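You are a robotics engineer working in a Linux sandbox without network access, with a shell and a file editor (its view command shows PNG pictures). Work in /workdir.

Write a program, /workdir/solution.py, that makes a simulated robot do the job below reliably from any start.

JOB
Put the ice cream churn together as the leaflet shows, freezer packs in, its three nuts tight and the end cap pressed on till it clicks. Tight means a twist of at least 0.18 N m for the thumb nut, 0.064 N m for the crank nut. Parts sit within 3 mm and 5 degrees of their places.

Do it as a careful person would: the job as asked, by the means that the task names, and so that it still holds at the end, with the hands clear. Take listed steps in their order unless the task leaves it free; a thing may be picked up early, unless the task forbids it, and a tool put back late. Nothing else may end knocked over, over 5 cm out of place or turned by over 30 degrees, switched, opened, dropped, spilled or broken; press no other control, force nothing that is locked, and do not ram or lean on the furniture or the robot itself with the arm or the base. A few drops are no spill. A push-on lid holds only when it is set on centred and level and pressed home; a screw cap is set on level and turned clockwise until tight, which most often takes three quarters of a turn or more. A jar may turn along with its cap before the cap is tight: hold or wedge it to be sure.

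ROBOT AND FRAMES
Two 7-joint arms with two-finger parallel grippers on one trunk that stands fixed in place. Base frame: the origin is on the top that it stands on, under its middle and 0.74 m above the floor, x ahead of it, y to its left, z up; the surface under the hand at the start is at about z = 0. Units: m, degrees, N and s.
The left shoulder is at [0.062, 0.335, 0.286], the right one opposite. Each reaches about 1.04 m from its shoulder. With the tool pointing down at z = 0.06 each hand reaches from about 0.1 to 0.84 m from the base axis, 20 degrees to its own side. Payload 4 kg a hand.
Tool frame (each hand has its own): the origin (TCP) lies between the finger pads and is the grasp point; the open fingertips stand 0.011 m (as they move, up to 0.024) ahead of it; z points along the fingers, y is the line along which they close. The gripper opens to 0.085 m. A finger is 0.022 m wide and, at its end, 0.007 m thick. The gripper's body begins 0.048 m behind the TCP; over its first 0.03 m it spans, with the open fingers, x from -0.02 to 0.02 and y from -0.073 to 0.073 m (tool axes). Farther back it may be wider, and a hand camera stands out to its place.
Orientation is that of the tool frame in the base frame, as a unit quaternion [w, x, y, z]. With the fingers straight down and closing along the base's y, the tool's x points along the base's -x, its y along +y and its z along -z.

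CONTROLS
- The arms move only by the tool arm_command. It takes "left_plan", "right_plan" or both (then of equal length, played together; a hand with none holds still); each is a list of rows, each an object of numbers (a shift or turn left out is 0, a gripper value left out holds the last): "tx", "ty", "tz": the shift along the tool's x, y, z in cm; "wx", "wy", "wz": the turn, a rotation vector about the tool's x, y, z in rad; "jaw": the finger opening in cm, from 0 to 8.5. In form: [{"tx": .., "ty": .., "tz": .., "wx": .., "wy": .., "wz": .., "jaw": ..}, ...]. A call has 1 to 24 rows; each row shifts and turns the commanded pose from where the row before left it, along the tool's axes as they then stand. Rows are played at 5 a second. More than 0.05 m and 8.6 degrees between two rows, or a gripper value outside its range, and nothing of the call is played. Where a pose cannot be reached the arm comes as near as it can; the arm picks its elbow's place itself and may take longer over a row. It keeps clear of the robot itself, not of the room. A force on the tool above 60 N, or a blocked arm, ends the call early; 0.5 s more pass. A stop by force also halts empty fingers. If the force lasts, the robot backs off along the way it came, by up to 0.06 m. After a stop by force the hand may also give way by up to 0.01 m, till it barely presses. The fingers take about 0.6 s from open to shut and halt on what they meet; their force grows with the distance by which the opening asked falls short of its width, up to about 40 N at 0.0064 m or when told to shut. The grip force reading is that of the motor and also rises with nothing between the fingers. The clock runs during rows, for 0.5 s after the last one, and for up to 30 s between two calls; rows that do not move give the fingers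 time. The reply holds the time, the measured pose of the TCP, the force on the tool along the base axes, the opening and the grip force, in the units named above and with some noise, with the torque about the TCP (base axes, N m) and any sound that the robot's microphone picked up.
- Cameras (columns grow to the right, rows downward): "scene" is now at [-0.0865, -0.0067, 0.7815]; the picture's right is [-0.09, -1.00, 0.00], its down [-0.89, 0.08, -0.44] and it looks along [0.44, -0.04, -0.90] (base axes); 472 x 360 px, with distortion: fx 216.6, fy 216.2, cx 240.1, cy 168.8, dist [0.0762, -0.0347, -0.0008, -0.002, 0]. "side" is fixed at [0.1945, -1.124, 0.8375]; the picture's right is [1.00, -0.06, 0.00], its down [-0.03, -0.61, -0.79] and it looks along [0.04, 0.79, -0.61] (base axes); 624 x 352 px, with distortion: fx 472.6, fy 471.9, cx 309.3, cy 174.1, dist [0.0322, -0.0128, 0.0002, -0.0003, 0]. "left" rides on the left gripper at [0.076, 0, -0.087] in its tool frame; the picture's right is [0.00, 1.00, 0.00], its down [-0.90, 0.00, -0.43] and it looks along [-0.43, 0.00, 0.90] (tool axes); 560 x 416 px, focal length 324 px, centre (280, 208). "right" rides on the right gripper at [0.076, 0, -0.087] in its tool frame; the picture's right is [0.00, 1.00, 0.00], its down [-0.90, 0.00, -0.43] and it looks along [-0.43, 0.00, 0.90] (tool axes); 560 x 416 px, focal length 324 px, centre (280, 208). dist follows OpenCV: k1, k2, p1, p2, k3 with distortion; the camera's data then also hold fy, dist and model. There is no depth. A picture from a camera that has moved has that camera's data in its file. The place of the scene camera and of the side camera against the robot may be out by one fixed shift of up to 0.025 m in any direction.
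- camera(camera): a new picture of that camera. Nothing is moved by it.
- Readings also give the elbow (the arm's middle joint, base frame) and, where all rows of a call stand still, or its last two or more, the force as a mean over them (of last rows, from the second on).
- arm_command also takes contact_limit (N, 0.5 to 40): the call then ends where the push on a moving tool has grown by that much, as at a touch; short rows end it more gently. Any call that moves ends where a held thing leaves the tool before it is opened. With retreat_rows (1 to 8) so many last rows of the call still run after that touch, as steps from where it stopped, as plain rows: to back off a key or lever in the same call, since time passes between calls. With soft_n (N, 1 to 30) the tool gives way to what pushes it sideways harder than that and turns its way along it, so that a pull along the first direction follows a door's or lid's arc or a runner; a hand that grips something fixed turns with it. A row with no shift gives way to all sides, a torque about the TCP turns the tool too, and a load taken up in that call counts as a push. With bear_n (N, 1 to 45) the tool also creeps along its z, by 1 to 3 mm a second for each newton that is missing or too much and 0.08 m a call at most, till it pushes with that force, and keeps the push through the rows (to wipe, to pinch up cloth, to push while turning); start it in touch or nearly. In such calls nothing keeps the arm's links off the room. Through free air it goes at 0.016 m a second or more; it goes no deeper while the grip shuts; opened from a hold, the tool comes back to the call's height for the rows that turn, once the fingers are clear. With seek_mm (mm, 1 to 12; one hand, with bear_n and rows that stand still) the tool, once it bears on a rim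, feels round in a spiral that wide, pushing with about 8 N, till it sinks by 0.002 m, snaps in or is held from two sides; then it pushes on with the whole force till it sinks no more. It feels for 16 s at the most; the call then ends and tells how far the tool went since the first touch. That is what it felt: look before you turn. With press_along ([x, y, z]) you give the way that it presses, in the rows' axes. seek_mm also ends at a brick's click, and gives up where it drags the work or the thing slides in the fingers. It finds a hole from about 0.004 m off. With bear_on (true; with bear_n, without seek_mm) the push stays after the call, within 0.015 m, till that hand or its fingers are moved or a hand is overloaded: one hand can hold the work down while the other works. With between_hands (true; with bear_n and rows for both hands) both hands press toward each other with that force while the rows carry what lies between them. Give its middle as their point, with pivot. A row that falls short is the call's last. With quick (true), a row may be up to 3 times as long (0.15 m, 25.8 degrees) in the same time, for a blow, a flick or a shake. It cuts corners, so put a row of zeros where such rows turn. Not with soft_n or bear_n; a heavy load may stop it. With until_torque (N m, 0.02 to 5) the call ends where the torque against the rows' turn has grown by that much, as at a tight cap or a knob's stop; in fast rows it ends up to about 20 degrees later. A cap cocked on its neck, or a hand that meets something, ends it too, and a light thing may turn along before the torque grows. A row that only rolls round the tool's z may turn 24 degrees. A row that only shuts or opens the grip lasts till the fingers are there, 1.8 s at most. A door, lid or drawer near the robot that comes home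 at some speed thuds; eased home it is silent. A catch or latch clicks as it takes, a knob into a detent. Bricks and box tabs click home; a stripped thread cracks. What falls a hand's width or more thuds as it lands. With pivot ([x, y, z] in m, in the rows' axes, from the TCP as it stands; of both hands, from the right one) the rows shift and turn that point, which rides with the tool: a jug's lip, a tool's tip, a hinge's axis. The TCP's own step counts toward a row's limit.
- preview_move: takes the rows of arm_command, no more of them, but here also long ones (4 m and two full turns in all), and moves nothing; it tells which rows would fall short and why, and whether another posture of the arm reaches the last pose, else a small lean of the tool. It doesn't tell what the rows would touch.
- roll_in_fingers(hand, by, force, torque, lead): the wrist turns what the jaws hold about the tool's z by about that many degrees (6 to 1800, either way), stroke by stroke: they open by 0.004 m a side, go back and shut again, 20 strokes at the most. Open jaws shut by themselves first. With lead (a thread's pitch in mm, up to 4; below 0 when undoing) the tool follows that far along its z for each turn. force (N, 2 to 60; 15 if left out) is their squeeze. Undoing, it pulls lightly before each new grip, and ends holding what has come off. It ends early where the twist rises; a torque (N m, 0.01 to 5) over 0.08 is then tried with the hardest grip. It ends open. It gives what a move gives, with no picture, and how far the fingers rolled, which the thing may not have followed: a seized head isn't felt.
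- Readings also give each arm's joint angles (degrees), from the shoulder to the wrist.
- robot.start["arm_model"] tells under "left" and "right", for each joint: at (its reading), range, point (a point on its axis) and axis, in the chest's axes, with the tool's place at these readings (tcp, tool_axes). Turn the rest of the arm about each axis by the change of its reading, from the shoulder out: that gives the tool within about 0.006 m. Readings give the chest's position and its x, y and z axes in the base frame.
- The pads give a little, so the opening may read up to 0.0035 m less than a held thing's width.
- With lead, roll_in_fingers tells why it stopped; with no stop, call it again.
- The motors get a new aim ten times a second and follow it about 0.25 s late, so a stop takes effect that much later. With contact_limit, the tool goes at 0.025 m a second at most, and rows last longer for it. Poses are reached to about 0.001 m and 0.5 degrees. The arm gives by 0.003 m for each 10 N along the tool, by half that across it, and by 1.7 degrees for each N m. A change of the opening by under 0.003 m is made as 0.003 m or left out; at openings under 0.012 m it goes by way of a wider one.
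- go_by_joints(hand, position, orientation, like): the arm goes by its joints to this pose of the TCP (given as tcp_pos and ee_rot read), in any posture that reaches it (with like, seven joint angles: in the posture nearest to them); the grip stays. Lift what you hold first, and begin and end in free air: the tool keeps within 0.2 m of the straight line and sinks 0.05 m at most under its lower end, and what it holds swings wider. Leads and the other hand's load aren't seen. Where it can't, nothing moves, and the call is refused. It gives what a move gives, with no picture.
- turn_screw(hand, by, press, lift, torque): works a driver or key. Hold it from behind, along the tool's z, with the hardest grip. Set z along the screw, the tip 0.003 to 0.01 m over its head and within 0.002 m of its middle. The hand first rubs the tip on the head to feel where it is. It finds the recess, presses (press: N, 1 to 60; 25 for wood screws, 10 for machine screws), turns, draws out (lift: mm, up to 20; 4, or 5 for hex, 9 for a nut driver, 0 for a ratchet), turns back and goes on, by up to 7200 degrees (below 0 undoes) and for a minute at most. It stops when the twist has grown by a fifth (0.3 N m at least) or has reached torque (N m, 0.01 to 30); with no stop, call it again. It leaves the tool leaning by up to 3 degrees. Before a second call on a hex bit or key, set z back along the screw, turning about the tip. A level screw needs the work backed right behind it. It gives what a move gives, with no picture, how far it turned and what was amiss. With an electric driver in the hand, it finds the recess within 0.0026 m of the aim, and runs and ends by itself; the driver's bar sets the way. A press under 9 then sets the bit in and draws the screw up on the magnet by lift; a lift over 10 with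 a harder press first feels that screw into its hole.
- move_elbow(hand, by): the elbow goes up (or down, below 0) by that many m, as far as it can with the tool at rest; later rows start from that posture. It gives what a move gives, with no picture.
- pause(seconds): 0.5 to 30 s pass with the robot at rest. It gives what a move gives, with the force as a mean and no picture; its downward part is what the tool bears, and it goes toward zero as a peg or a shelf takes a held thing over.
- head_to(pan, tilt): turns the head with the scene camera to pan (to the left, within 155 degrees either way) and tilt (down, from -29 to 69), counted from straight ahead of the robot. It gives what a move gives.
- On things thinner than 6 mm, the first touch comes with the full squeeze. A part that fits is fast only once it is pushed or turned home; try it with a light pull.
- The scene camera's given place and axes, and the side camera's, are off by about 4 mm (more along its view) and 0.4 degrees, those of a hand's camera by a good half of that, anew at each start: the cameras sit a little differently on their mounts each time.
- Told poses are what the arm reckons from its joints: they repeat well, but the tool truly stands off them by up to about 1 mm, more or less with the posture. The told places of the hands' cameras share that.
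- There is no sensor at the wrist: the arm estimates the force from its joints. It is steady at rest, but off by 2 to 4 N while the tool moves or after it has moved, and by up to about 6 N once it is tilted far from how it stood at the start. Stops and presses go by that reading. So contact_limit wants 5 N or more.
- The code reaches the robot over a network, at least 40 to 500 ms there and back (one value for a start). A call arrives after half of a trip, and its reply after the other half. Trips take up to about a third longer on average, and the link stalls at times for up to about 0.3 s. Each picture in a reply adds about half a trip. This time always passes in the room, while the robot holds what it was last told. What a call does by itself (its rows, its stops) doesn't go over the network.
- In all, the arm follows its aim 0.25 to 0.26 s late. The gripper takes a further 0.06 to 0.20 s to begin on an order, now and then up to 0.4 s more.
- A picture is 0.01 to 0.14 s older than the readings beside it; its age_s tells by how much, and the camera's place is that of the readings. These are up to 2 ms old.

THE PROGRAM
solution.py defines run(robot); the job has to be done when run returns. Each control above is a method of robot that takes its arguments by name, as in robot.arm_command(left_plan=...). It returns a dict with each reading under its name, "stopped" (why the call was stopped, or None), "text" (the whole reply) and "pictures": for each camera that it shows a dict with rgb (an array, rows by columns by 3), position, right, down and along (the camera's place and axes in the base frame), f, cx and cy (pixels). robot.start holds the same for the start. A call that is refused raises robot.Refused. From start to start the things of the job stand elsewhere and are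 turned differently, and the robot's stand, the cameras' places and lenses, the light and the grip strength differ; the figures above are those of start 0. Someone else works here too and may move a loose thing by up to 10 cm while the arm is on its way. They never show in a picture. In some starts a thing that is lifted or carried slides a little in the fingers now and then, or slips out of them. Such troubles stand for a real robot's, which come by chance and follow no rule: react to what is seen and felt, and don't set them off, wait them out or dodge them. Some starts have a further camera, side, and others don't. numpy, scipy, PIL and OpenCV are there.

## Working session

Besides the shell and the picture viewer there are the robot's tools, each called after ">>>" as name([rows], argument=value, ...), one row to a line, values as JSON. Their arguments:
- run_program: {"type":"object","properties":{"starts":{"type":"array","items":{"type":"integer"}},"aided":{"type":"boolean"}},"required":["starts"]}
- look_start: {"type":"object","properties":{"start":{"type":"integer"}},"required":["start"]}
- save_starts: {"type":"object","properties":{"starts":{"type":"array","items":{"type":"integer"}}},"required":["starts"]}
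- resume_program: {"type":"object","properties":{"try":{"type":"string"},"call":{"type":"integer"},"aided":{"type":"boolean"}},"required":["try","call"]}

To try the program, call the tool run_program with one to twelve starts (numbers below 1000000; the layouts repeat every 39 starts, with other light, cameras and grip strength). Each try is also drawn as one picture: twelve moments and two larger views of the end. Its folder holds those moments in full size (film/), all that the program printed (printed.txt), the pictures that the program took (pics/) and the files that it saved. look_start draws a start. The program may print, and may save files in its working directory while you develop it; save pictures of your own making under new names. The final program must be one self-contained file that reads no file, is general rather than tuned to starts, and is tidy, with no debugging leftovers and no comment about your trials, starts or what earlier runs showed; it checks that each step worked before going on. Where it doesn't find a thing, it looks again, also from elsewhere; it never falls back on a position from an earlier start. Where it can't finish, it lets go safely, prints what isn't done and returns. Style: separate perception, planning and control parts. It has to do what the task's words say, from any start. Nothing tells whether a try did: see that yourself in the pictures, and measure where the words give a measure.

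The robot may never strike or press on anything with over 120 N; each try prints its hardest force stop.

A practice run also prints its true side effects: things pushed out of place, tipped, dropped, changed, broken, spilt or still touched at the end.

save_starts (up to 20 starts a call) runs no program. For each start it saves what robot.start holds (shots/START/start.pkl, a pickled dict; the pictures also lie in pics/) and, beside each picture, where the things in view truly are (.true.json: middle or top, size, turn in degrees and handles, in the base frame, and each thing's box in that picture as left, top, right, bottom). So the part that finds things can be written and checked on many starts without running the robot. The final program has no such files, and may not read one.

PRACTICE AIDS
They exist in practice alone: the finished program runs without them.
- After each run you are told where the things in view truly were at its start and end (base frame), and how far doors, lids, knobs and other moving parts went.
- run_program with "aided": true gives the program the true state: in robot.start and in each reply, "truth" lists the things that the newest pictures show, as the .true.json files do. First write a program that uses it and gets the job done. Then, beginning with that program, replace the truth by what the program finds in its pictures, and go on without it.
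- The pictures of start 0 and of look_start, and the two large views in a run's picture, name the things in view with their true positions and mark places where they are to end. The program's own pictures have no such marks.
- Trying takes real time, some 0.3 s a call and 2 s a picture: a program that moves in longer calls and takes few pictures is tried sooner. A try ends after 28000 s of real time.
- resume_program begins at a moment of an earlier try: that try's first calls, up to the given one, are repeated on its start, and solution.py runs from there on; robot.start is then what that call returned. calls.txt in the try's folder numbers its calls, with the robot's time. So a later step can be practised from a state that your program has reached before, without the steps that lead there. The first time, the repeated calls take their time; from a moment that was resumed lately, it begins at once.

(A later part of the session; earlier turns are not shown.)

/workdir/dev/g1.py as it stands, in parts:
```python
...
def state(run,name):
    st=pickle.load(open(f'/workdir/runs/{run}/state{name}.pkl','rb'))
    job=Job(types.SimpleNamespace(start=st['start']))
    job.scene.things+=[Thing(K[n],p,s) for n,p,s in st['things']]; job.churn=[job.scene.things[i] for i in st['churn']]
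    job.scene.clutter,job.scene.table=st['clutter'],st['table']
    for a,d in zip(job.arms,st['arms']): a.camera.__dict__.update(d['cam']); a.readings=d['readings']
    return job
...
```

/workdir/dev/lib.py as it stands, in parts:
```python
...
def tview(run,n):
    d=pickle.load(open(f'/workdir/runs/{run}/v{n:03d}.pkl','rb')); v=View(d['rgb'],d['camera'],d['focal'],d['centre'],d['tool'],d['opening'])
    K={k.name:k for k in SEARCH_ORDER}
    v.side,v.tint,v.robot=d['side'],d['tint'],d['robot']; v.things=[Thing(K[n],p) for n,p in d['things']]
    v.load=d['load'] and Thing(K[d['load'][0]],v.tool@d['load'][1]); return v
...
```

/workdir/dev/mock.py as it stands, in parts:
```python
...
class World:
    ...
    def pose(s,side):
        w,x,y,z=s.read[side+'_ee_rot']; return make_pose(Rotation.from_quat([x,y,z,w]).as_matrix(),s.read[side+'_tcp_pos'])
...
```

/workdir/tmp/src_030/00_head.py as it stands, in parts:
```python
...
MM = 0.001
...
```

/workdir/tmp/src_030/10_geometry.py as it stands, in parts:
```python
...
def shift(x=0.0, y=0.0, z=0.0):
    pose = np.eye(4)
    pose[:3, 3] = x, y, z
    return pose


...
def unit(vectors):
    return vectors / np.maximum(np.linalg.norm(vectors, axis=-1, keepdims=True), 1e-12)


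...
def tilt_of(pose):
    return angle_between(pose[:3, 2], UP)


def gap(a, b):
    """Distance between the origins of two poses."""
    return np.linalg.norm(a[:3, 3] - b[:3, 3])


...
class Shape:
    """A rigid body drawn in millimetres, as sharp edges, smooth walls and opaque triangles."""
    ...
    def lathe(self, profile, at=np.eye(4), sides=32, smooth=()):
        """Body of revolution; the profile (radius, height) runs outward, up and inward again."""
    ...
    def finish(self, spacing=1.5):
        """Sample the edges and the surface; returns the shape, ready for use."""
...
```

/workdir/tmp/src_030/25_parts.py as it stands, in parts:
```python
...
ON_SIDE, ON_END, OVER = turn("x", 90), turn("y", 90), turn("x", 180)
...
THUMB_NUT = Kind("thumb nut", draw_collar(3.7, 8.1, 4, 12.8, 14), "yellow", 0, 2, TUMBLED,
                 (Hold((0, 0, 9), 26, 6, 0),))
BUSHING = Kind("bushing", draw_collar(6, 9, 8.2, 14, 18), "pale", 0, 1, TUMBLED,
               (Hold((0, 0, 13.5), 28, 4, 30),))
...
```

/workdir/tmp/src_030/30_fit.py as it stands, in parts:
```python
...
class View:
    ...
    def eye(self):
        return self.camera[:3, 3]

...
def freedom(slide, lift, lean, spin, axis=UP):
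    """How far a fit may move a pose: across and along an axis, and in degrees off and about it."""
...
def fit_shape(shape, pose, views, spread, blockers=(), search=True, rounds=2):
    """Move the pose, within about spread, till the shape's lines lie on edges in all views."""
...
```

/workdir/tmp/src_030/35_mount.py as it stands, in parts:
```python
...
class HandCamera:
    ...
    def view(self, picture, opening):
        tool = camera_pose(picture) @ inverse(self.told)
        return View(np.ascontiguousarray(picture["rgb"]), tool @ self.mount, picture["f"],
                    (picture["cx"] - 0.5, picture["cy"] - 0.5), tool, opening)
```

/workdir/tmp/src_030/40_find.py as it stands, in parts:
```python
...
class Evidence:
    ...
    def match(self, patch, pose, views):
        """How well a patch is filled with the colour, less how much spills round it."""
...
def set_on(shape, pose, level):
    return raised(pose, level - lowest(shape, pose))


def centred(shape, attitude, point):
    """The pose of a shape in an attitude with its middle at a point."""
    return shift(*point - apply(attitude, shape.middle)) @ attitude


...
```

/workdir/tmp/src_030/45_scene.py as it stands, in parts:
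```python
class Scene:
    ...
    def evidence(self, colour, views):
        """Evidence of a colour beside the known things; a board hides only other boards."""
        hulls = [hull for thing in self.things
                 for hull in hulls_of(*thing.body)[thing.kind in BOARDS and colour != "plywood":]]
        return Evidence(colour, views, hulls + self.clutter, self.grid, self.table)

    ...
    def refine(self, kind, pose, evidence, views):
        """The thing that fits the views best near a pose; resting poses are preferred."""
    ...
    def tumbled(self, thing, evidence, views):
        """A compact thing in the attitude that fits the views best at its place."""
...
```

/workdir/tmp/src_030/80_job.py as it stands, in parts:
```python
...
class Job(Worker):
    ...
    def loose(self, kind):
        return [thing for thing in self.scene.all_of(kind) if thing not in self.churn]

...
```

View /workdir/tmp/m.png

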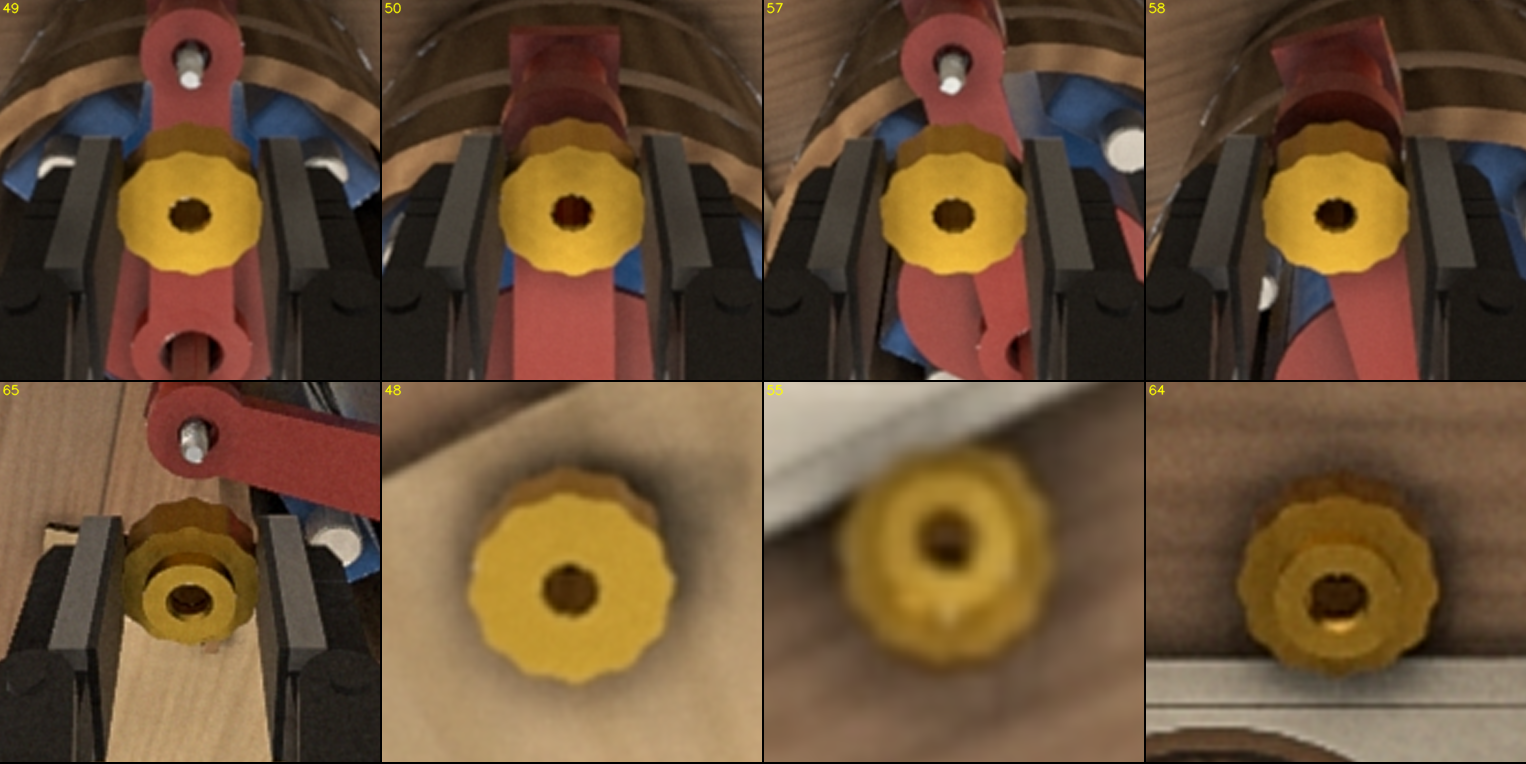

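```bash
cd /workdir; cat src/30_fit.py; sed -n '/^def wrong_end/,/^def /p;/^def attitudes/,/^def /p;/^def colour_share/,/^def /p' src/40_find.py; sed -n 125,205p src/25_parts.py
```

```text
# ======================================================================================
# Perception: fitting shapes to the edges in pictures
# ======================================================================================

class View:
    """A picture with the pose of its camera (x right, y down, z along the view)."""

    def __init__(self, rgb, camera, focal, centre, tool=None, opening=0.0):
        self.rgb, self.camera, self.focal, self.centre = rgb, camera, focal, np.array(centre)
        self.tool, self.opening = tool, opening
        self.tint, self.robot = None, []

    @property
    def eye(self):
        return self.camera[:3, 3]

    def local(self, points):
        return (points - self.eye) @ self.camera[:3, :3]

    def project(self, points):
        """Pixels of points; the middle of the first pixel is at (0, 0)."""
        local = self.local(points)
        return local[..., :2] / np.maximum(local[..., 2:], 0.01) * self.focal + self.centre

    def ray(self, pixel):
        return unit(self.camera[:3, :3] @ np.r_[(pixel - self.centre) / self.focal, 1])

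    def at_height(self, pixel, height):
        ray = self.ray(pixel)
        return self.eye + ray * (height - self.eye[2]) / min(ray[2], -0.05)

    def frames(self, pixels, margin=0):
        size = np.array(self.rgb.shape[1::-1])
        return ((pixels >= margin) & (pixels <= size - 1 - margin)).all(-1)

    def hidden(self, points, bodies, slack=1.5 * MM):
        """Which points lie behind one of the bodies, given as (shape, pose)."""
        covered = np.zeros(len(points), bool)
        for shape, pose in bodies:
            eye = apply(inverse(pose), self.eye)
            rays = apply(inverse(pose), points) - eye
            reach = np.linalg.norm(rays, axis=1)
            along = np.clip(rays @ (shape.middle - eye) / reach ** 2, 0, 1)
            miss = np.linalg.norm(eye + along[:, None] * rays - shape.middle, axis=1)
            near = np.flatnonzero((miss < shape.radius) & ~covered)
            if not len(near):
                continue
            a, b, c = (shape.triangles - eye).transpose(1, 0, 2)
            planes = np.stack([np.cross(b, c), np.cross(c, a), np.cross(a, b)])
            volume = (planes[0] * a).sum(1)
            front = volume < -1e-13
            planes = (planes[:, front] / volume[front, None]).astype(np.float32)
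            u, v, w = planes @ rays[near].T.astype(np.float32)
            beyond = (reach[near] / (reach[near] - slack)).astype(np.float32)
            covered[near] = ((np.minimum(np.minimum(u, v), w) >= 0) & (u + v + w > beyond)).any(0)
        return covered


class Contours:
    """The lines of a shape that show in a view, and the edge strength found across them."""

    STEP = 0.5
    PLAIN = 0.12

    def __init__(self, shape, pose, view, blockers, reach, most=500):
        points, tangents = shape.contours(apply(inverse(pose), view.eye))
        points, tangents = apply(pose, points), tangents @ pose[:3, :3].T
        pixels = view.project(points)
        length = np.linalg.norm(view.project(points + shape.spacing * tangents) - pixels, axis=1)
        share = np.minimum(length / 2.5, 1) * view.frames(pixels, 3)
        share *= min(1, 2 * most / max(share.sum(), 1))
        keep = np.flatnonzero(np.diff(np.floor(np.cumsum(share)), prepend=0) > 0)
        keep = keep[~view.hidden(points[keep], [(shape, pose), *blockers])]
        points, tangents, self.pixels = points[keep], tangents[keep], pixels[keep]
        along = unit(view.project(points + 1e-4 * tangents) - self.pixels)
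        self.normals = along[:, ::-1] * [-1, 1]
        self.points, self.view = points, view
        local = view.local(points)
        slope = np.c_[self.normals, -(self.normals * local[:, :2]).sum(1) / local[:, 2]]
        slope = (slope * view.focal / local[:, 2:]) @ view.camera[:3, :3].T
        lever = points - apply(pose, shape.middle)
        self.jacobian = np.c_[slope, np.cross(lever, slope)]
        self.strength = self._strength(view.rgb, along, reach)

    def _strength(self, rgb, along, reach):
        """Contrast of edges parallel to each line, at half-pixel steps across it."""
        offsets = np.arange(-reach - 1, reach + 1.1, self.STEP)
        if not len(along):
            return np.zeros((0, len(offsets) - 4), np.float32)
        line = self.pixels[:, None] + offsets[:, None] * self.normals[:, None]
        grid = np.concatenate([line + k * along[:, None] for k in (-1.2, 0, 1.2)])
        colours = cv2.remap(rgb, grid.astype(np.float32), None, cv2.INTER_CUBIC,
                            borderMode=cv2.BORDER_REPLICATE).astype(np.float32)
        before, on, after = colours.reshape(3, len(along), -1, 3)
        mean = (before + on + after) / 3
        mix = np.float32([[0.33, 0.9, 0.5], [0.34, -0.9, 0.5], [0.33, 0, -1]])
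        across = (((mean[:, 3:-1] - mean[:, 1:-3]) @ mix) ** 2).sum(-1)
        lengthwise = ((((after - before)[:, 2:-2] / 2.4) @ mix) ** 2).sum(-1)
        level = mean.mean((1, 2))[:, None] + 25
        return np.sqrt(np.maximum(across - 2 * lengthwise, 0)) / level * 4


def softened(strength):
    return strength / (strength + Contours.PLAIN)


def search_step(strength, jacobian, spread, random):
    """A cross-entropy search for the step within spread that lays the lines on the most edges."""
    count, width = strength.shape
    rows = np.arange(count)[:, None] * width
    value = softened(strength)
    value -= 0.5 * value.mean(1, keepdims=True)
    scaled = (jacobian @ spread / Contours.STEP).astype(np.float32)
    mean, root = np.zeros(spread.shape[1]), np.eye(spread.shape[1])
    for _ in range(5):
        blur = np.sqrt(((scaled @ root) ** 2).sum(1).mean()) / 4
        table = cv2.GaussianBlur(value, (0, 1), max(blur, 0.5), borderType=cv2.BORDER_CONSTANT)
        table[:, [0, -1]] = 0
        steps = mean + random.standard_normal((200, len(mean))) @ root.T
        steps[0] = mean
        columns = np.clip(scaled @ steps.T.astype(np.float32) + width / 2, 0, width - 1)
        scores = table.ravel()[rows + columns.astype(int)].mean(0) - 0.002 * (steps ** 2).sum(1)
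        best = steps[np.argsort(-scores)[:20]]
        mean = best[:8].mean(0)
        root = np.linalg.cholesky((best - mean).T @ (best - mean) / 20 + 0.1 * root @ root.T)
    return mean


def nearest_edges(strength, expected, tolerance):
    """Offset in pixels and weight of the best edge near the expected offset on each line."""
    count, width = strength.shape
    offsets = (np.arange(1, width - 1) - (width - 1) / 2) * Contours.STEP
    left, middle, right = strength[:, :-2], strength[:, 1:-1], strength[:, 2:]
    peaks = (middle >= left) & (middle > right)
    weights = softened(middle) ** 2 * peaks
    weights = weights * np.exp(-0.5 * ((offsets - expected[:, None]) / tolerance) ** 2)
    best = np.arange(count), weights.argmax(1)
    curve = np.minimum(left[best] - 2 * middle[best] + right[best], -1e-6)
    fine = np.clip((left[best] - right[best]) / (2 * curve), -0.5, 0.5)
    return offsets[best[1]] + fine * Contours.STEP, weights[best]


def freedom(slide, lift, lean, spin, axis=UP):
    """How far a fit may move a pose: across and along an axis, and in degrees off and about it."""
    basis = swing(UP, axis)[:3, :3]
    spread = np.zeros((6, 6))
    spread[:3, :3] = basis * [slide, slide, lift]
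    spread[3:, 3:] = basis * np.radians([lean, lean, spin])
    return spread


@dataclass
class Fit:
    pose: np.ndarray
    support: float
    count: int


def clearest(fits):
    """The best supported of some fits, leaving out those that show too little of their shape."""
    return max(fits, key=lambda fit: fit.support * (fit.count > 50))


def fit_shape(shape, pose, views, spread, blockers=(), search=True, rounds=2):
    """Move the pose, within about spread, till the shape's lines lie on edges in all views."""
    random = np.random.default_rng(1)
    start, total = pose, np.zeros(6)
    pivot = shift(*apply(pose, shape.middle))
    support, count = 0.0, 0
    for stage in range(-search, rounds):
        nearest = max(min(np.linalg.norm(pivot[:3, 3] - view.eye) for view in views), 0.05)
        travel = np.abs(spread[:3]).max() + 0.6 * np.abs(spread[3:]).max() * shape.radius
        wide = int(np.clip(2.5 * travel * views[0].focal / nearest, 4, 24))
        lines = [Contours(shape, pose, view, [*blockers, *gripper_bodies(view)],
                          wide if stage < 0 else 4, 250 if stage < 0 else 500) for view in views]
        strength = np.concatenate([line.strength for line in lines])
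        jacobian = np.concatenate([line.jacobian for line in lines])
        count = len(strength)
        if count < 12:
            return Fit(start, 0.0, count)
        if stage < 0:
            total = search_step(strength, jacobian, spread, random)
        else:
            scaled, step = jacobian @ spread, np.zeros(6)
            for tolerance in (1.3, 1.0, 0.7, 0.7):
                offsets, weights = nearest_edges(strength, scaled @ step, tolerance)
                weighted = scaled.T * weights * min(1, 60 / count)
                step = np.linalg.solve(weighted @ scaled + np.eye(6), weighted @ offsets - total)
            total = total + step
            support = float(np.sqrt(weights).mean())
        pose = pivot @ nudge(spread @ total) @ inverse(pivot) @ start
    return Fit(pose, support, count)
def colour_share(kind, pose, view):
    """The share of a kind's outline at a pose that has its colour in a view."""
    inside = silhouette(view, hulls_of(kind.patch, pose))
    return (colour_map(view, kind.colour) * inside).sum() / max(inside.sum(), 1)


def wrong_end(kind, pose, views):
def wrong_end(kind, pose, views):
    """A penalty if a part with one closed end does not show its dark hole as its pose says."""
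    disc = np.array([(x, y, 0) for x in range(-5, 6) for y in range(-5, 6) if x * x + y * y < 28])
    misfits = []
    for view in views if kind in (CAP, CRANK_NUT) else []:
        facing = unit(view.eye - pose[:3, 3]) @ pose[:3, 2]
        pixels = view.project(apply(pose, disc * MM + (facing > 0) * kind.shape.high[2] * UP))
        if abs(facing) > 0.35 and gap(view.camera, pose) < 0.35 and view.frames(pixels).all():
            light = cv2.remap(view.rgb, np.float32([pixels]), None, cv2.INTER_LINEAR).mean(2) + 4
            evenness = np.divide(*np.percentile(light, [10, 80]))
            misfits.append(ramp(evenness, 0.6, 0.4 if facing > 0 else 0.8))
    return 0.15 * sum(misfits) / max(len(misfits), 1)


@dataclass(eq=False)
class Thing:
    kind: Kind
    pose: np.ndarray
    score: float = 0.0

    @property
    def body(self):
        return self.kind.shape, self.pose

    @property
    def middle(self):
        return apply(self.pose, self.kind.shape.middle)


@lru_cache(maxsize=None)
def attitudes(kind):
def attitudes(kind):
    """The rotations in which a kind is looked for."""
    step = 15 if kind.shape.radius < 0.08 else 6
    found = []
    for rest in kind.rests:
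        period = 360 if abs(rest[2, 2]) < 0.999 else 360 // kind.turns if kind.turns else 1
        found += [turn("z", yaw) @ rest for yaw in range(0, period, step if kind.turns else 20)]
    return found


def leaning_poses():

    They reach depth below the point, and may lean by up to slant when the part is fitted;
    a hold without a slant only serves to stand the part up.
    """

    point: tuple
    width: float
    depth: float
    slant: float = None
    azimuths: tuple = tuple(range(0, 360, 15))


@dataclass(eq=False)
class Kind:
    """A sort of thing: how it looks, how it may lie and where it is gripped.

    turns is the order of its symmetry about z (0 if round), patch the piece of it that has the
    colour, and perches the heights, besides table and board, at which it may be laid out.
    """

    name: str
    shape: Shape
    colour: str
    turns: int = 0
    count: int = 1
    rests: tuple = ()
    holds: tuple = ()
    patch: Shape = None
    perches: tuple = ()
    loose: bool = True

    def __post_init__(self):
        self.patch = self.patch or self.shape
        self.rests = (np.eye(4), *self.rests)

    @property
    def compact(self):
        """Whether it is so small and squat that its outline is much the same from all sides."""
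        return self.shape.radius < 0.02


ON_SIDE, ON_END, OVER = turn("x", 90), turn("y", 90), turn("x", 180)
TUMBLED = (turn("x", 25), turn("x", 52), ON_SIDE, OVER)
SQUARE, ACROSS, ALONG = (0, 90, 180, 270), (90, 270), (0, 180)

TUB = Kind("tub", draw_tub(), "red", 2, patch=draw_lugs())
CAN = Kind("can", draw_can(), "grey", patch=Shape().lathe([(44, 117), (44, 118)]).finish(3),
           holds=tuple(Hold(tuple(108 * UP + 42.85 * heading_vector(angle)), 4, 10, 20,
                            (angle, angle + 180)) for angle in range(0, 360, 30)))
SHAFT = Kind("shaft", draw_shaft(), "pale", 4, perches=(11,),
             rests=tuple(turn("x", angle) for angle in (25, 40, 55, 75, 92)),
             holds=(Hold((0, 0, 155), 8, 12, 60, SQUARE), Hold((0, 0, 135), 8, 12, 45, SQUARE),
                    *(Hold((0, 0, z), 8, 12, None, SQUARE) for z in (105, 75, 45))))
PADDLE = Kind("paddle", draw_paddle(), "pale", 4, 3, (OVER,),
              (Hold((0, 0, 24), 18, 3.5, 20, SQUARE),))
LID = Kind("lid", draw_lid(), "red", rests=(turn("x", 160),),
           holds=(Hold((0, 0, 16), 28, 5.5, 20),))
PACK = Kind("freezer pack", draw_pack(), "blue", 2, 4,
            (ON_SIDE, ON_END, turn("x", 45), turn("y", 45)),
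            (Hold((0, 0, 103), 16.9, 6, 20),
             *(Hold((0, 0, z), width, 12, None, azimuths) for z in (80, 55, 30, 8)
               for width, azimuths in ((20.8, ACROSS), (54, ALONG)))),
            Shape().box((27, 10.4), 0, 95.8).finish(3))
BRIDGE = Kind("bridge", draw_bridge(), "red", 2, rests=(turn("x", 45), ON_SIDE), perches=(18,),
              holds=(Hold((0, 0, 4), 38, 7, 38, ACROSS),
                     *(Hold((x, 0, 4), 24, 7, None, ACROSS) for x in (38, -38))))
THUMB_NUT = Kind("thumb nut", draw_collar(3.7, 8.1, 4, 12.8, 14), "yellow", 0, 2, TUMBLED,
                 (Hold((0, 0, 9), 26, 6, 0),))
BUSHING = Kind("bushing", draw_collar(6, 9, 8.2, 14, 18), "pale", 0, 1, TUMBLED,
               (Hold((0, 0, 13.5), 28, 4, 30),))
CRANK = Kind("crank", draw_crank(), "pale", 1,
             rests=tuple(turn("x", angle) for angle in (20, -20, 92, -92)),
             holds=(Hold((0, 0, 9), 22.4, 6.5, 30, ACROSS), Hold((70, 0, 36), 7.8, 12)))
GRIP = Kind("crank grip", draw_grip(), "brown", rests=(ON_SIDE,),
            holds=(Hold((0, 0, 27), 23.4, 11, 60), Hold((0, 0, 38), 22.6, 4),
                   Hold((0, 0, 8), 22.6, 18)))
CRANK_NUT = Kind("crank nut", draw_dome(3, 12.6, 13.2, 10.75, 17.3), "green", 0, 1, TUMBLED,
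                 (Hold((0, 0, 8), 25.6, 5, 0),))
CAP = Kind("end cap", draw_dome(3, 8.82, 11, 5.96, 14.2), "black", 0, 1, TUMBLED,
           (Hold((0, 0, 7), 18.1, 4.5, 0),
            *(Hold((0, 0, 5), 18.1, depth) for depth in (8, 10, 18))))
```

```bash
cd /workdir/dev; export OMP_NUM_THREADS=1 OPENBLAS_NUM_THREADS=1; cat ../src/20_shapes.py | head -60; sed -n '/^def draw_collar/,/^def /p' ../src/25_parts.py; cat > c1.py <<'E'
from lib import *
import re
def ring(kind,pose,view,r):
    facing=unit(view.eye-pose[:3,3])@pose[:3,2]
    sh=Shape().lathe([(r,0)]).finish(1)
    f=fit_shape(sh,pose@shift(z=(facing>0)*kind.shape.high[2]),[view],freedom(0.7*MM,0.7*MM,0.01,0.01))
    return facing,f.support,f.count
for f in sorted(glob.glob('/workdir/runs/030*/log.txt')+glob.glob('/workdir/runs/02[67]*/log.txt')):
    run=f.split('/')[-2]; out=[]
    for l in open(f):
        m=re.match(r'  update v(\d+) (thumb nut|bushing) True',l)
        if not m: continue
        v=tview(run,int(m[1])); kind=THUMB_NUT if m[2][0]=='t' else BUSHING
        t=min([t for t in v.things if t.kind is kind],key=lambda t:gap(t.pose,v.tool))
        if 10<tilt_of(t.pose)<170: continue
        fits=[fit_shape(kind.shape,centred(kind.shape,a,t.middle),[v],freedom(3*MM,0.01*MM,0.01,0.01)) for a in (np.eye(4),OVER)]
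        out.append('%s%s up %.2f/%d over %.2f/%d ring %.2f'%(m[2][0],m[1],fits[0].support,fits[0].count,fits[1].support,fits[1].count,ring(kind,fits[0].pose,v,8.1 if kind is THUMB_NUT else 9)[1]))
    print(run[9:],' | '.join(out))
E
python c1.py
```

```text
def fingertip(opening):
    """How far the fingertips stand ahead of the TCP."""
    return np.sqrt(0.0571 ** 2 - (opening / 2 - 0.0056) ** 2) - 0.0328


def gripper_blocks(opening):
    """Convex pieces of a hand: (half width along x, middle in x, outline in y and z), in mm."""
    a, tip = opening / 2 / MM, fingertip(opening) / MM
    finger = [(11, 0, [(a, tip - 38), (a + 7.5, tip - 38), (a + 7.5, tip), (a, tip)]),
              (8, 0, [(a + 7, tip - 38), (a + 14, tip - 38), (a + 13, tip - 7), (a + 7, tip - 5)]),
              (20, 0, [(5, -84), (19, -84), (a + 15, tip - 46), (a + 12, tip - 36),
                       (a + 1, tip - 40)]),
              (14, 0, [(a + 8, tip - 48), (48, -80), (66 + a / 7, -72 - a / 3),
                       (a + 31, tip - 40), (a + 14, tip - 34)])]
    mirrored = [(half, x, [(-y, z) for y, z in outline[::-1]]) for half, x, outline in finger]
    body = [(20, 0, [(-45, -90), (45, -90), (42, -72), (20, -48), (-20, -48), (-42, -72)])]
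    return finger + mirrored + body


@lru_cache(maxsize=None)
def gripper_shape(half_millimetres):
    shape = Shape()
    for half, x, outline in gripper_blocks(half_millimetres * MM / 2):
        shape.prism(outline, x - half, x + half, turn("z", 90) @ turn("x", 90))
    return shape.finish(8)


def gripper_bodies(view):
    if view.tool is None:
        return []
    return [(gripper_shape(round(2 * view.opening / MM)), view.tool)]


def rod(a, b, radius, rings=2):
    """Staggered rings of points round a thick line."""
    ring = np.array([heading_vector(angle) for angle in range(0, 360, 15)]) * radius
    ring = ring @ swing(UP, unit(b - a))[:3, :3].T
    return np.concatenate([middle + ring[index % 2::2]
                           for index, middle in enumerate(np.linspace(a, b, rings))])


def block(xs, ys, zs):
    return np.array(list(itertools.product(xs, ys, zs))) * MM


def hand_hulls(opening):
    """Convex pieces of a hand with its camera and wrist, in the tool frame."""
    housings = [block((30, 100), (-25, 25), (-125, -76)), block((-62, 0), (-25, 25), (-130, -82)),
                block((0, 88), (-50, 50), (-190, -140)),
                rod(-0.078 * UP, -0.2 * UP, 0.042), rod(-0.15 * UP, -0.36 * UP, 0.052)]
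    return gripper_shape(round(2 * opening / MM)).hulls + housings


MAST = [rod(np.zeros(3), 0.1 * UP, 0.055, 8), block((-110, 0, 85), (-35, 0, 35), (70, 100, 135)),
        rod(np.array([-0.02, 0, 0.1]), np.array([-0.1, 0, 0.85]), 0.05, 40)]
BASE_RADIUS, LINK_RADIUS = 0.048, 0.053
def draw_collar(hole, neck, shoulder, radius, height):
    return Shape().lathe([(hole, 0), (neck, 0), (neck, shoulder), (radius, shoulder),
                          (radius, height), (hole, height), (hole, 0)], smooth=(6,)).finish(0.7)


def draw_crank():Traceback (most recent call last):
  File "/workdir/dev/c1.py", line 17, in <module>
    out.append('%s%s up %.2f/%d over %.2f/%d ring %.2f'%(m[2][0],m[1],fits[0].support,fits[0].count,fits[1].support,fits[1].count,ring(kind,fits[0].pose,v,8.1 if kind is THUMB_NUT else 9)[1]))
                                                                                                                                  ~~~~^^^^^^^^^^^^^^^^^^^^^^^^^^^^^^^^^^^^^^^^^^^^^^^^^^^^^
  File "/workdir/dev/c1.py", line 5, in ring
    sh=Shape().lathe([(r,0)]).finish(1)
  File "/workdir/src/10_geometry.py", line 177, in finish
    chosen = self.triangles[random.choice(len(area), count, p=area / area.sum())]
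                            ~~~~~~~~~~~~~^^^^^^^^^^^^^^^^^^^^^^^^^^^^^^^^^^^^^^^
  File "numpy/random/_generator.pyx", line 894, in numpy.random._generator.Generator.choice
ValueError: Probabilities do not sum to 1. See Notes section of docstring for more information.
```

```bash
cd /workdir/dev; export OMP_NUM_THREADS=1 OPENBLAS_NUM_THREADS=1; sed -n 118,231p ../src/10_geometry.py; sed -i 's/lathe(\[(r,0)\])/lathe([(0,0),(r,0)])/' c1.py; python c1.py
```

```text
        rings = [apply(at, ring) * MM for ring in rings]
        for ring, sharp in zip(rings, sharp_rings):
            if sharp:
                self.edges += zip(ring, np.roll(ring, -1, axis=0))
        for a, b in zip(rings, rings[1:]):
            a_next, b_next = np.roll(a, -1, axis=0), np.roll(b, -1, axis=0)
            self.triangles += [*zip(a, a_next, b_next), *zip(a, b_next, b)]
            if sharp_sides and abs((a[0] - b[0]) @ at[:3, 2]) > 0.1 * MM:
                self.edges += zip(a, b)
        return rings

    def lathe(self, profile, at=np.eye(4), sides=32, smooth=()):
        """Body of revolution; the profile (radius, height) runs outward, up and inward again."""
        angles = np.linspace(0, 2 * np.pi, sides, endpoint=False)
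        rings = [np.c_[r * np.cos(angles), r * np.sin(angles), np.full(sides, z)]
                 for r, z in profile]
        sharp = [r > 0 and i not in smooth for i, (r, _) in enumerate(profile)]
        rings = self._loft(rings, at, sharp, False)
        for (r0, z0), (r1, z1), a, b in zip(profile, profile[1:], rings, rings[1:]):
            if z1 > z0:
                self.walls.append((a.mean(0), b.mean(0), r0 * MM, r1 * MM))
                self.hulls.append(np.r_[a[::2], b[::2]])
        return self

    def tube(self, outer, inner, z0, z1, at=np.eye(4)):
        """Box with the half sizes outer and a square-cornered hole with the half sizes inner."""
        corners = np.array([(1, 1), (-1, 1), (-1, -1), (1, -1)])
        levels = [(inner, z0), (outer, z0), (outer, z1), (inner, z1), (inner, z0)]
        rings = [np.c_[corners * half, np.full(4, z)] for half, z in levels]
        hollow = max(inner) > 0
        rings = self._loft(rings[:4 + hollow], at, [hollow, True, True, hollow, False], False)
        self.edges += zip(rings[1], rings[2])
        self.hulls.append(np.r_[rings[1], rings[2]])
        return self

    def box(self, half, z0, z1, at=np.eye(4)):
        return self.tube(half, (0, 0), z0, z1, at)

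    def prism(self, outline, z0, z1, at=np.eye(4), smooth=False):
        """Extruded polygon that runs anticlockwise and is star-shaped about its middle."""
        outline = np.asarray(outline, float)
        middle = np.tile(outline.mean(0), (len(outline), 1))
        levels = [(middle, z0), (outline, z0), (outline, z1), (middle, z1)]
        rings = [np.c_[ring, np.full(len(ring), z)] for ring, z in levels]
        rings = self._loft(rings, at, [False, True, True, False], not smooth)
        self.hulls.append(np.r_[rings[1], rings[2]])
        return self

    def finish(self, spacing=1.5):
        """Sample the edges and the surface; returns the shape, ready for use."""
        self.spacing = spacing * MM
        self.triangles = np.array(self.triangles).reshape(-1, 3, 3)
        sides = self.triangles[:, 1:] - self.triangles[:, :1]
        area = np.linalg.norm(np.cross(sides[:, 0], sides[:, 1]), axis=1) / 2
        self.triangles, area = self.triangles[area > 1e-10], area[area > 1e-10]
        self.edge_points, self.edge_tangents = sample_segments(self.edges, self.spacing)
        self.corners = np.unique(self.triangles.reshape(-1, 3).round(6), axis=0)
        random = np.random.default_rng(0)
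        count = int(area.sum() / (2 * self.spacing) ** 2)
        chosen = self.triangles[random.choice(len(area), count, p=area / area.sum())]
        inner = np.einsum("nk,nkj->nj", random.dirichlet((1, 1, 1), count), chosen)
        self.surface = np.r_[inner, self.edge_points[::2]]
        self.fine, self.coarse = thinned(self.surface, 2.5 * MM), thinned(self.surface, 10 * MM)
        self.centre = inner.mean(0) if count else np.zeros(3)
        self.low, self.high = self.corners.min(0), self.corners.max(0)
        self.middle = (self.low + self.high) / 2
        self.radius = np.linalg.norm(self.corners - self.middle, axis=1).max()
        return self

    def contours(self, eye):
        """Points and tangents of all lines that may show from the eye, hidden or not."""
        outlines = []
        for a, b, r0, r1 in self.walls:
            length = np.linalg.norm(b - a)
            axis = (b - a) / length
            height = (eye - a) @ axis
            out = eye - a - height * axis
            cos = (r0 + height * (r1 - r0) / length) / max(np.linalg.norm(out), 1e-9)
            if abs(cos) < 1:
                out = unit(out)
                side = np.sqrt(1 - cos * cos) * np.cross(axis, out)
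                outlines += [(a + r0 * v, b + r1 * v) for v in (cos * out + side, cos * out - side)]
        points, tangents = sample_segments(outlines, self.spacing)
        return np.r_[self.edge_points, points], np.r_[self.edge_tangents, tangents]


class Group:
    """Bodies, given as (shape, pose), that are looked for as one in the frame of the first."""

    def __init__(self, bodies):
        first, origin = bodies[0]
        self.middle, self.radius, self.spacing = first.middle, first.radius, first.spacing
        self.members = [(shape, inverse(origin) @ pose) for shape, pose in bodies]
        self.triangles = np.concatenate([apply(pose, shape.triangles)
                                         for shape, pose in self.members])

    def contours(self, eye):
        lines = [(pose, *shape.contours(apply(inverse(pose), eye))) for shape, pose in self.members]
        return (np.concatenate([apply(pose, points) for pose, points, _ in lines]),
                np.concatenate([tangents @ pose[:3, :3].T for pose, _, tangents in lines]))


def sample_segments(segments, spacing):
    """Evenly spaced points along a list of segments, with their directions."""
    if not len(segments):
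        return np.zeros((0, 3)), np.zeros((0, 3))
    segments = np.array(segments)
    spans = segments[:, 1] - segments[:, 0]
    lengths = np.maximum(np.linalg.norm(spans, axis=1), 1e-9)
    ends = np.cumsum(lengths)
    stations = np.arange(spacing / 2, ends[-1], spacing)
    index = np.searchsorted(ends, stations)
    back = (ends[index] - stations) / lengths[index]
    return segments[index, 1] - back[:, None] * spans[index], unit(spans[index])
100 t55 up 0.83/97 over 0.51/142 ring 0.54 | t60 up 0.84/103 over 0.54/153 ring 0.12 | t65 up 0.79/96 over 0.49/141 ring 0.20 | t67 up 0.78/103 over 0.52/154 ring 0.17 | t79 up 0.78/105 over 0.53/156 ring 0.20 | b88 up 0.74/124 over 0.46/180 ring 0.35
101 t46 up 0.81/99 over 0.54/146 ring 0.18 | t48 up 0.81/101 over 0.53/150 ring 0.17 | t58 up 0.85/83 over 0.57/123 ring 0.40 | t60 up 0.82/100 over 0.52/150 ring 0.22 | b68 up 0.84/118 over 0.50/152 ring 0.34
104 
106 
108 t59 up 0.66/104 over 0.47/154 ring 0.17 | t61 up 0.76/104 over 0.50/153 ring 0.20
109 t77 up 0.64/99 over 0.47/148 ring 0.23 | t79 up 0.83/102 over 0.56/151 ring 0.24 | t88 up 0.70/101 over 0.51/148 ring 0.22 | t90 up 0.85/102 over 0.57/153 ring 0.24
110 
111 t50 up 0.82/100 over 0.55/145 ring 0.19 | t59 up 0.84/92 over 0.54/106 ring 0.61 | t61 up 0.81/97 over 0.54/148 ring 0.15 | b70 up 0.87/117 over 0.55/170 ring 0.32 | b71 up 0.90/98 over 0.57/138 ring 0.38
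112 t46 up 0.84/101 over 0.51/149 ring 0.11 | t55 up 0.83/99 over 0.51/148 ring 0.12 | t57 up 0.83/102 over 0.52/152 ring 0.15 | b66 up 0.86/122 over 0.48/177 ring 0.30
114 t59 up 0.84/99 over 0.49/147 ring 0.16 | t61 up 0.82/101 over 0.56/152 ring 0.25 | t70 up 0.75/102 over 0.52/149 ring 0.23 | t72 up 0.82/101 over 0.56/151 ring 0.24 | b81 up 0.88/120 over 0.53/173 ring 0.38
115 t55 up 0.82/98 over 0.47/146 ring 0.13 | t57 up 0.76/102 over 0.47/154 ring 0.11 | t66 up 0.80/96 over 0.49/142 ring 0.20 | t68 up 0.78/103 over 0.45/152 ring 0.11 | b77 up 0.80/122 over 0.42/175 ring 0.25
116 
117 t47 up 0.69/102 over 0.48/150 ring 0.14 | t49 up 0.81/101 over 0.53/148 ring 0.17
121 t51 up 0.78/101 over 0.51/150 ring 0.19 | t59 up 0.78/98 over 0.49/144 ring 0.18 | t61 up 0.75/98 over 0.49/147 ring 0.18 | b69 up 0.80/116 over 0.41/168 ring 0.14
122 
127 
128 t50 up 0.74/100 over 0.52/147 ring 0.21 | t57 up 0.77/95 over 0.52/142 ring 0.22 | t59 up 0.75/99 over 0.54/148 ring 0.23 | t67 up 0.79/91 over 0.61/123 ring 0.53 | t69 up 0.75/101 over 0.52/148 ring 0.26 | b80 up 0.86/117 over 0.44/172 ring 0.15
134 t51 up 0.81/97 over 0.49/145 ring 0.16 | t52 up 0.18/96 over 0.18/146 ring 0.17 | t53 up 0.75/95 over 0.49/141 ring 0.19 | t55 up 0.78/101 over 0.48/152 ring 0.18 | t63 up 0.77/94 over 0.48/140 ring 0.18 | t65 up 0.75/102 over 0.48/152 ring 0.18 | b73 up 0.84/122 over 0.39/178 ring 0.23
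143 t88 up 0.73/102 over 0.53/153 ring 0.23 | t96 up 0.73/104 over 0.52/154 ring 0.24 | b104 up 0.83/120 over 0.45/150 ring 0.35
145 t52 up 0.73/100 over 0.49/148 ring 0.20 | t56 up 0.76/86 over 0.48/129 ring 0.21 | t64 up 0.69/101 over 0.55/150 ring 0.26 | t66 up 0.85/105 over 0.55/154 ring 0.23 | b74 up 0.82/119 over 0.41/173 ring 0.22
147 t53 up 0.83/100 over 0.56/148 ring 0.22 | t55 up 0.84/103 over 0.54/153 ring 0.12 | t65 up 0.85/103 over 0.54/153 ring 0.11 | b73 up 0.87/116 over 0.54/148 ring 0.39
148 t53 up 0.72/102 over 0.52/152 ring 0.18 | t61 up 0.71/100 over 0.50/149 ring 0.18 | t63 up 0.78/103 over 0.48/154 ring 0.14 | b71 up 0.85/119 over 0.48/149 ring 0.30
149 t60 up 0.83/103 over 0.54/153 ring 0.17 | t68 up 0.84/102 over 0.54/154 ring 0.18 | b76 up 0.84/121 over 0.53/175 ring 0.33
155 t66 up 0.80/100 over 0.49/148 ring 0.20 | t67 up 0.78/110 over 0.54/165 ring 0.21 | t75 up 0.81/95 over 0.50/141 ring 0.20 | t77 up 0.82/103 over 0.51/153 ring 0.16
117 t48 up 0.71/101 over 0.48/149 ring 0.16 | t50 up 0.80/101 over 0.51/149 ring 0.14 | t61 up 0.74/103 over 0.44/152 ring 0.13 | b69 up 0.87/119 over 0.50/172 ring 0.30
122 t56 up 0.83/104 over 0.52/153 ring 0.12 | t64 up 0.85/102 over 0.55/152 ring 0.09
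124 t49 up 0.73/102 over 0.44/151 ring 0.12 | t57 up 0.79/98 over 0.46/146 ring 0.10 | t59 up 0.75/102 over 0.46/154 ring 0.12 | b67 up 0.79/121 over 0.39/177 ring 0.14
126 t64 up 0.77/103 over 0.50/152 ring 0.16 | t72 up 0.73/100 over 0.50/150 ring 0.17 | t74 up 0.83/105 over 0.54/153 ring 0.16 | b84 up 0.80/119 over 0.43/174 ring 0.29
127 t52 up 0.71/104 over 0.52/156 ring 0.26 | t60 up 0.69/105 over 0.51/157 ring 0.25 | b68 up 0.78/123 over 0.44/176 ring 0.30
130 t50 up 0.83/100 over 0.58/149 ring 0.26 | t51 up 0.85/85 over 0.55/126 ring 0.13 | t53 up 0.85/100 over 0.55/148 ring 0.15 | t61 up 0.87/96 over 0.55/145 ring 0.20 | t62 up 0.89/86 over 0.60/126 ring 0.19 | t64 up 0.84/100 over 0.53/148 ring 0.14 | b72 up 0.87/117 over 0.51/167 ring 0.23
132 t54 up 0.79/102 over 0.56/152 ring 0.24 | t62 up 0.83/96 over 0.60/118 ring 0.64 | t63 up 0.32/94 over 0.29/114 ring 0.51 | t64 up 0.81/92 over 0.60/128 ring 0.55 | t66 up 0.78/105 over 0.57/153 ring 0.19 | b74 up 0.88/122 over 0.50/176 ring 0.30
135 t53 up 0.74/101 over 0.46/149 ring 0.17 | t61 up 0.80/98 over 0.46/146 ring 0.14 | t63 up 0.77/105 over 0.44/156 ring 0.12 | b71 up 0.93/99 over 0.58/147 ring 0.38
136 t48 up 0.76/103 over 0.50/154 ring 0.15 | t56 up 0.78/104 over 0.50/152 ring 0.15 | t64 up 0.68/97 over 0.77/145 ring 0.78
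139 t61 up 0.77/97 over 0.47/147 ring 0.13 | t63 up 0.79/105 over 0.49/155 ring 0.16 | t64 up 0.14/104 over 0.15/157 ring 0.12 | t65 up 0.77/103 over 0.51/151 ring 0.18 | t73 up 0.76/81 over 0.52/123 ring 0.23 | t75 up 0.75/106 over 0.45/155 ring 0.16 | b83 up 0.77/123 over 0.38/180 ring 0.22
141 t50 up 0.75/101 over 0.51/151 ring 0.17 | t58 up 0.80/101 over 0.48/147 ring 0.18 | b69 up 0.79/120 over 0.40/174 ring 0.27
150 t47 up 0.74/101 over 0.51/153 ring 0.22 | t55 up 0.81/97 over 0.52/112 ring 0.58 | t57 up 0.77/102 over 0.52/153 ring 0.18 | b65 up 0.82/121 over 0.42/178 ring 0.13
```

```bash
cd /workdir/dev; export OMP_NUM_THREADS=1 OPENBLAS_NUM_THREADS=1; cat > c2.py <<'E'
from g1 import *
run='030_start136'; job=state(run,'13'); sc=job.scene
t=job.loose(THUMB_NUT)[0]; sc.things.remove(t)
for ns in ([64],[52,53,54,55]):
    views=[tview(run,n) for n in ns]; ev=sc.evidence('yellow',views)
    for a in (np.eye(4),OVER):
        p=set_on(t.kind.shape,centred(t.kind.shape,a,t.middle),0)
        r=sc.refine(t.kind,p,ev,views); f=fit_shape(t.kind.shape,r.pose,views,freedom(1e-4,1e-5,.01,.01))
        print(ns,tilt_of(r.pose),r.middle,r.score,f.support,ev.match(t.kind.patch,r.pose,views))
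    r=sc.refine(t.kind,t.pose,ev,views); u=sc.tumbled(r,ev,views); print('tumbled',tilt_of(u.pose),u.score)
E
python c2.py
```

```text
[64] 7.461121983925388e-05 [0.5046 0.1363 0.007 ] 0.8313809446102907 0.6911048890580438 0.9074467193593495
[64] 179.71946711573153 [0.5061 0.1362 0.0069] 0.8222637148072469 0.7724945201034887 0.908369235195277
tumbled 9.136973714121768e-05 0.8165031886477412
[52, 53, 54, 55] 5.839462231918397e-05 [0.507  0.1367 0.007 ] 0.8216470771149736 0.6893655613731681 0.9023809915756289
[52, 53, 54, 55] 179.69632195326335 [0.5076 0.1358 0.007 ] 0.8063393517672016 0.7454112748145972 0.8977234633105228
tumbled 5.451463402556041e-05 0.8187143774192536
```

```bash
cd /workdir; python - <<'E'
import glob,re,collections,numpy as np
H=collections.defaultdict(list); P=collections.Counter(); C=collections.defaultdict(list); NT=[]
for f in sorted(glob.glob('runs/0[123]*/log.txt')):
    if int(f[5:8])<19: continue
    k=None; prev=''
    for l in open(f):
        m=re.match(r'== step (\d+) (.*) call',l)
        if m: k=m[2]; n=m[1]
        m=re.match(r'  lower True short (\S+)',l)
        if m:
            s=float(m[1])
            if 'stopped' not in prev and k!='paddle': NT.append((f[5:-8],k,s))
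        m=re.match(r'  press 5 \w+ \[\S+ \S+ (\S+)\]\[',l)
        if m: H[k].append(round(s+float(m[1]),1))
        m=re.match(r'  plan .* pitch (\S+) .* final',l)
        if m and abs(float(m[1]))>20: P[k,m[1]]+=1
        m=re.match(r'    refit v\d+ crank .* sup (\S+) (\d+)',l)
        if m: C[n].append(float(m[1]))
        prev=l
for k in H: print(k,sorted(H[k]))
print(P); print(NT)
for n in C: print(n,np.percentile(C[n],[0,3,10,25,50]))
E
```

```text
thumb nut [-3.0, -1.5, -1.3, -0.8, -0.7, -0.6, -0.3, -0.3, -0.2, -0.0, 0.0, 0.1, 0.1, 0.3, 0.4, 0.4, 0.5, 0.8, 0.8, 1.0, 1.0, 1.0, 1.1, 1.1, 1.2, 1.2, 1.3, 1.3, 1.3, 1.5, 1.6, 1.6, 1.7, 2.0, 2.0, 2.1, 2.2, 2.7, 3.1, 3.6, 4.4, 4.5, 9.3]
crank nut [1.3, 2.0, 2.3, 2.4, 2.6, 2.8, 3.0, 3.0, 3.1, 3.4, 3.5, 3.9, 4.2, 4.2, 4.3, 4.5, 4.6, 4.7, 4.9]
Counter({('bridge', '-30'): 8, ('bridge', '-38'): 6, ('crank grip', '-60'): 4, ('crank grip', '60'): 4, ('crank', '-30'): 3, ('bushing', '30'): 2, ('crank grip', '-52'): 1})
[('019_start81', 'crank grip', -4.32), ('019_start84', 'crank grip', -3.42), ('019_start86', 'crank grip', -5.01), ('019_start91', 'crank grip', -2.76), ('019_start92', 'crank grip', -3.52), ('019_start96', 'crank grip', -3.5), ('019_start98', 'crank grip', -3.42), ('026_start101', 'crank grip', -4.04), ('026_start112', 'crank grip', -3.52), ('026_start115', 'crank grip', -3.48), ('027_start128', 'crank grip', -3.77), ('027_start134', 'crank grip', -3.83), ('027_start143', 'crank grip', -3.64), ('027_start145', 'crank grip', -3.42), ('030_start117', 'crank grip', -3.56), ('030_start124', 'crank grip', -8.29), ('030_start126', 'crank grip', -3.33), ('030_start127', 'crank grip', -3.81), ('030_start135', 'crank grip', -4.25), ('030_start141', 'crank grip', -3.77)]
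15 [0.621   0.62895 0.658   0.68175 0.715  ]
16 [0.249   0.61029 0.666   0.70675 0.754  ]
17 [0.289  0.5836 0.626  0.6705 0.735 ]
18 [0.524   0.54464 0.5844  0.6585  0.711  ]
```

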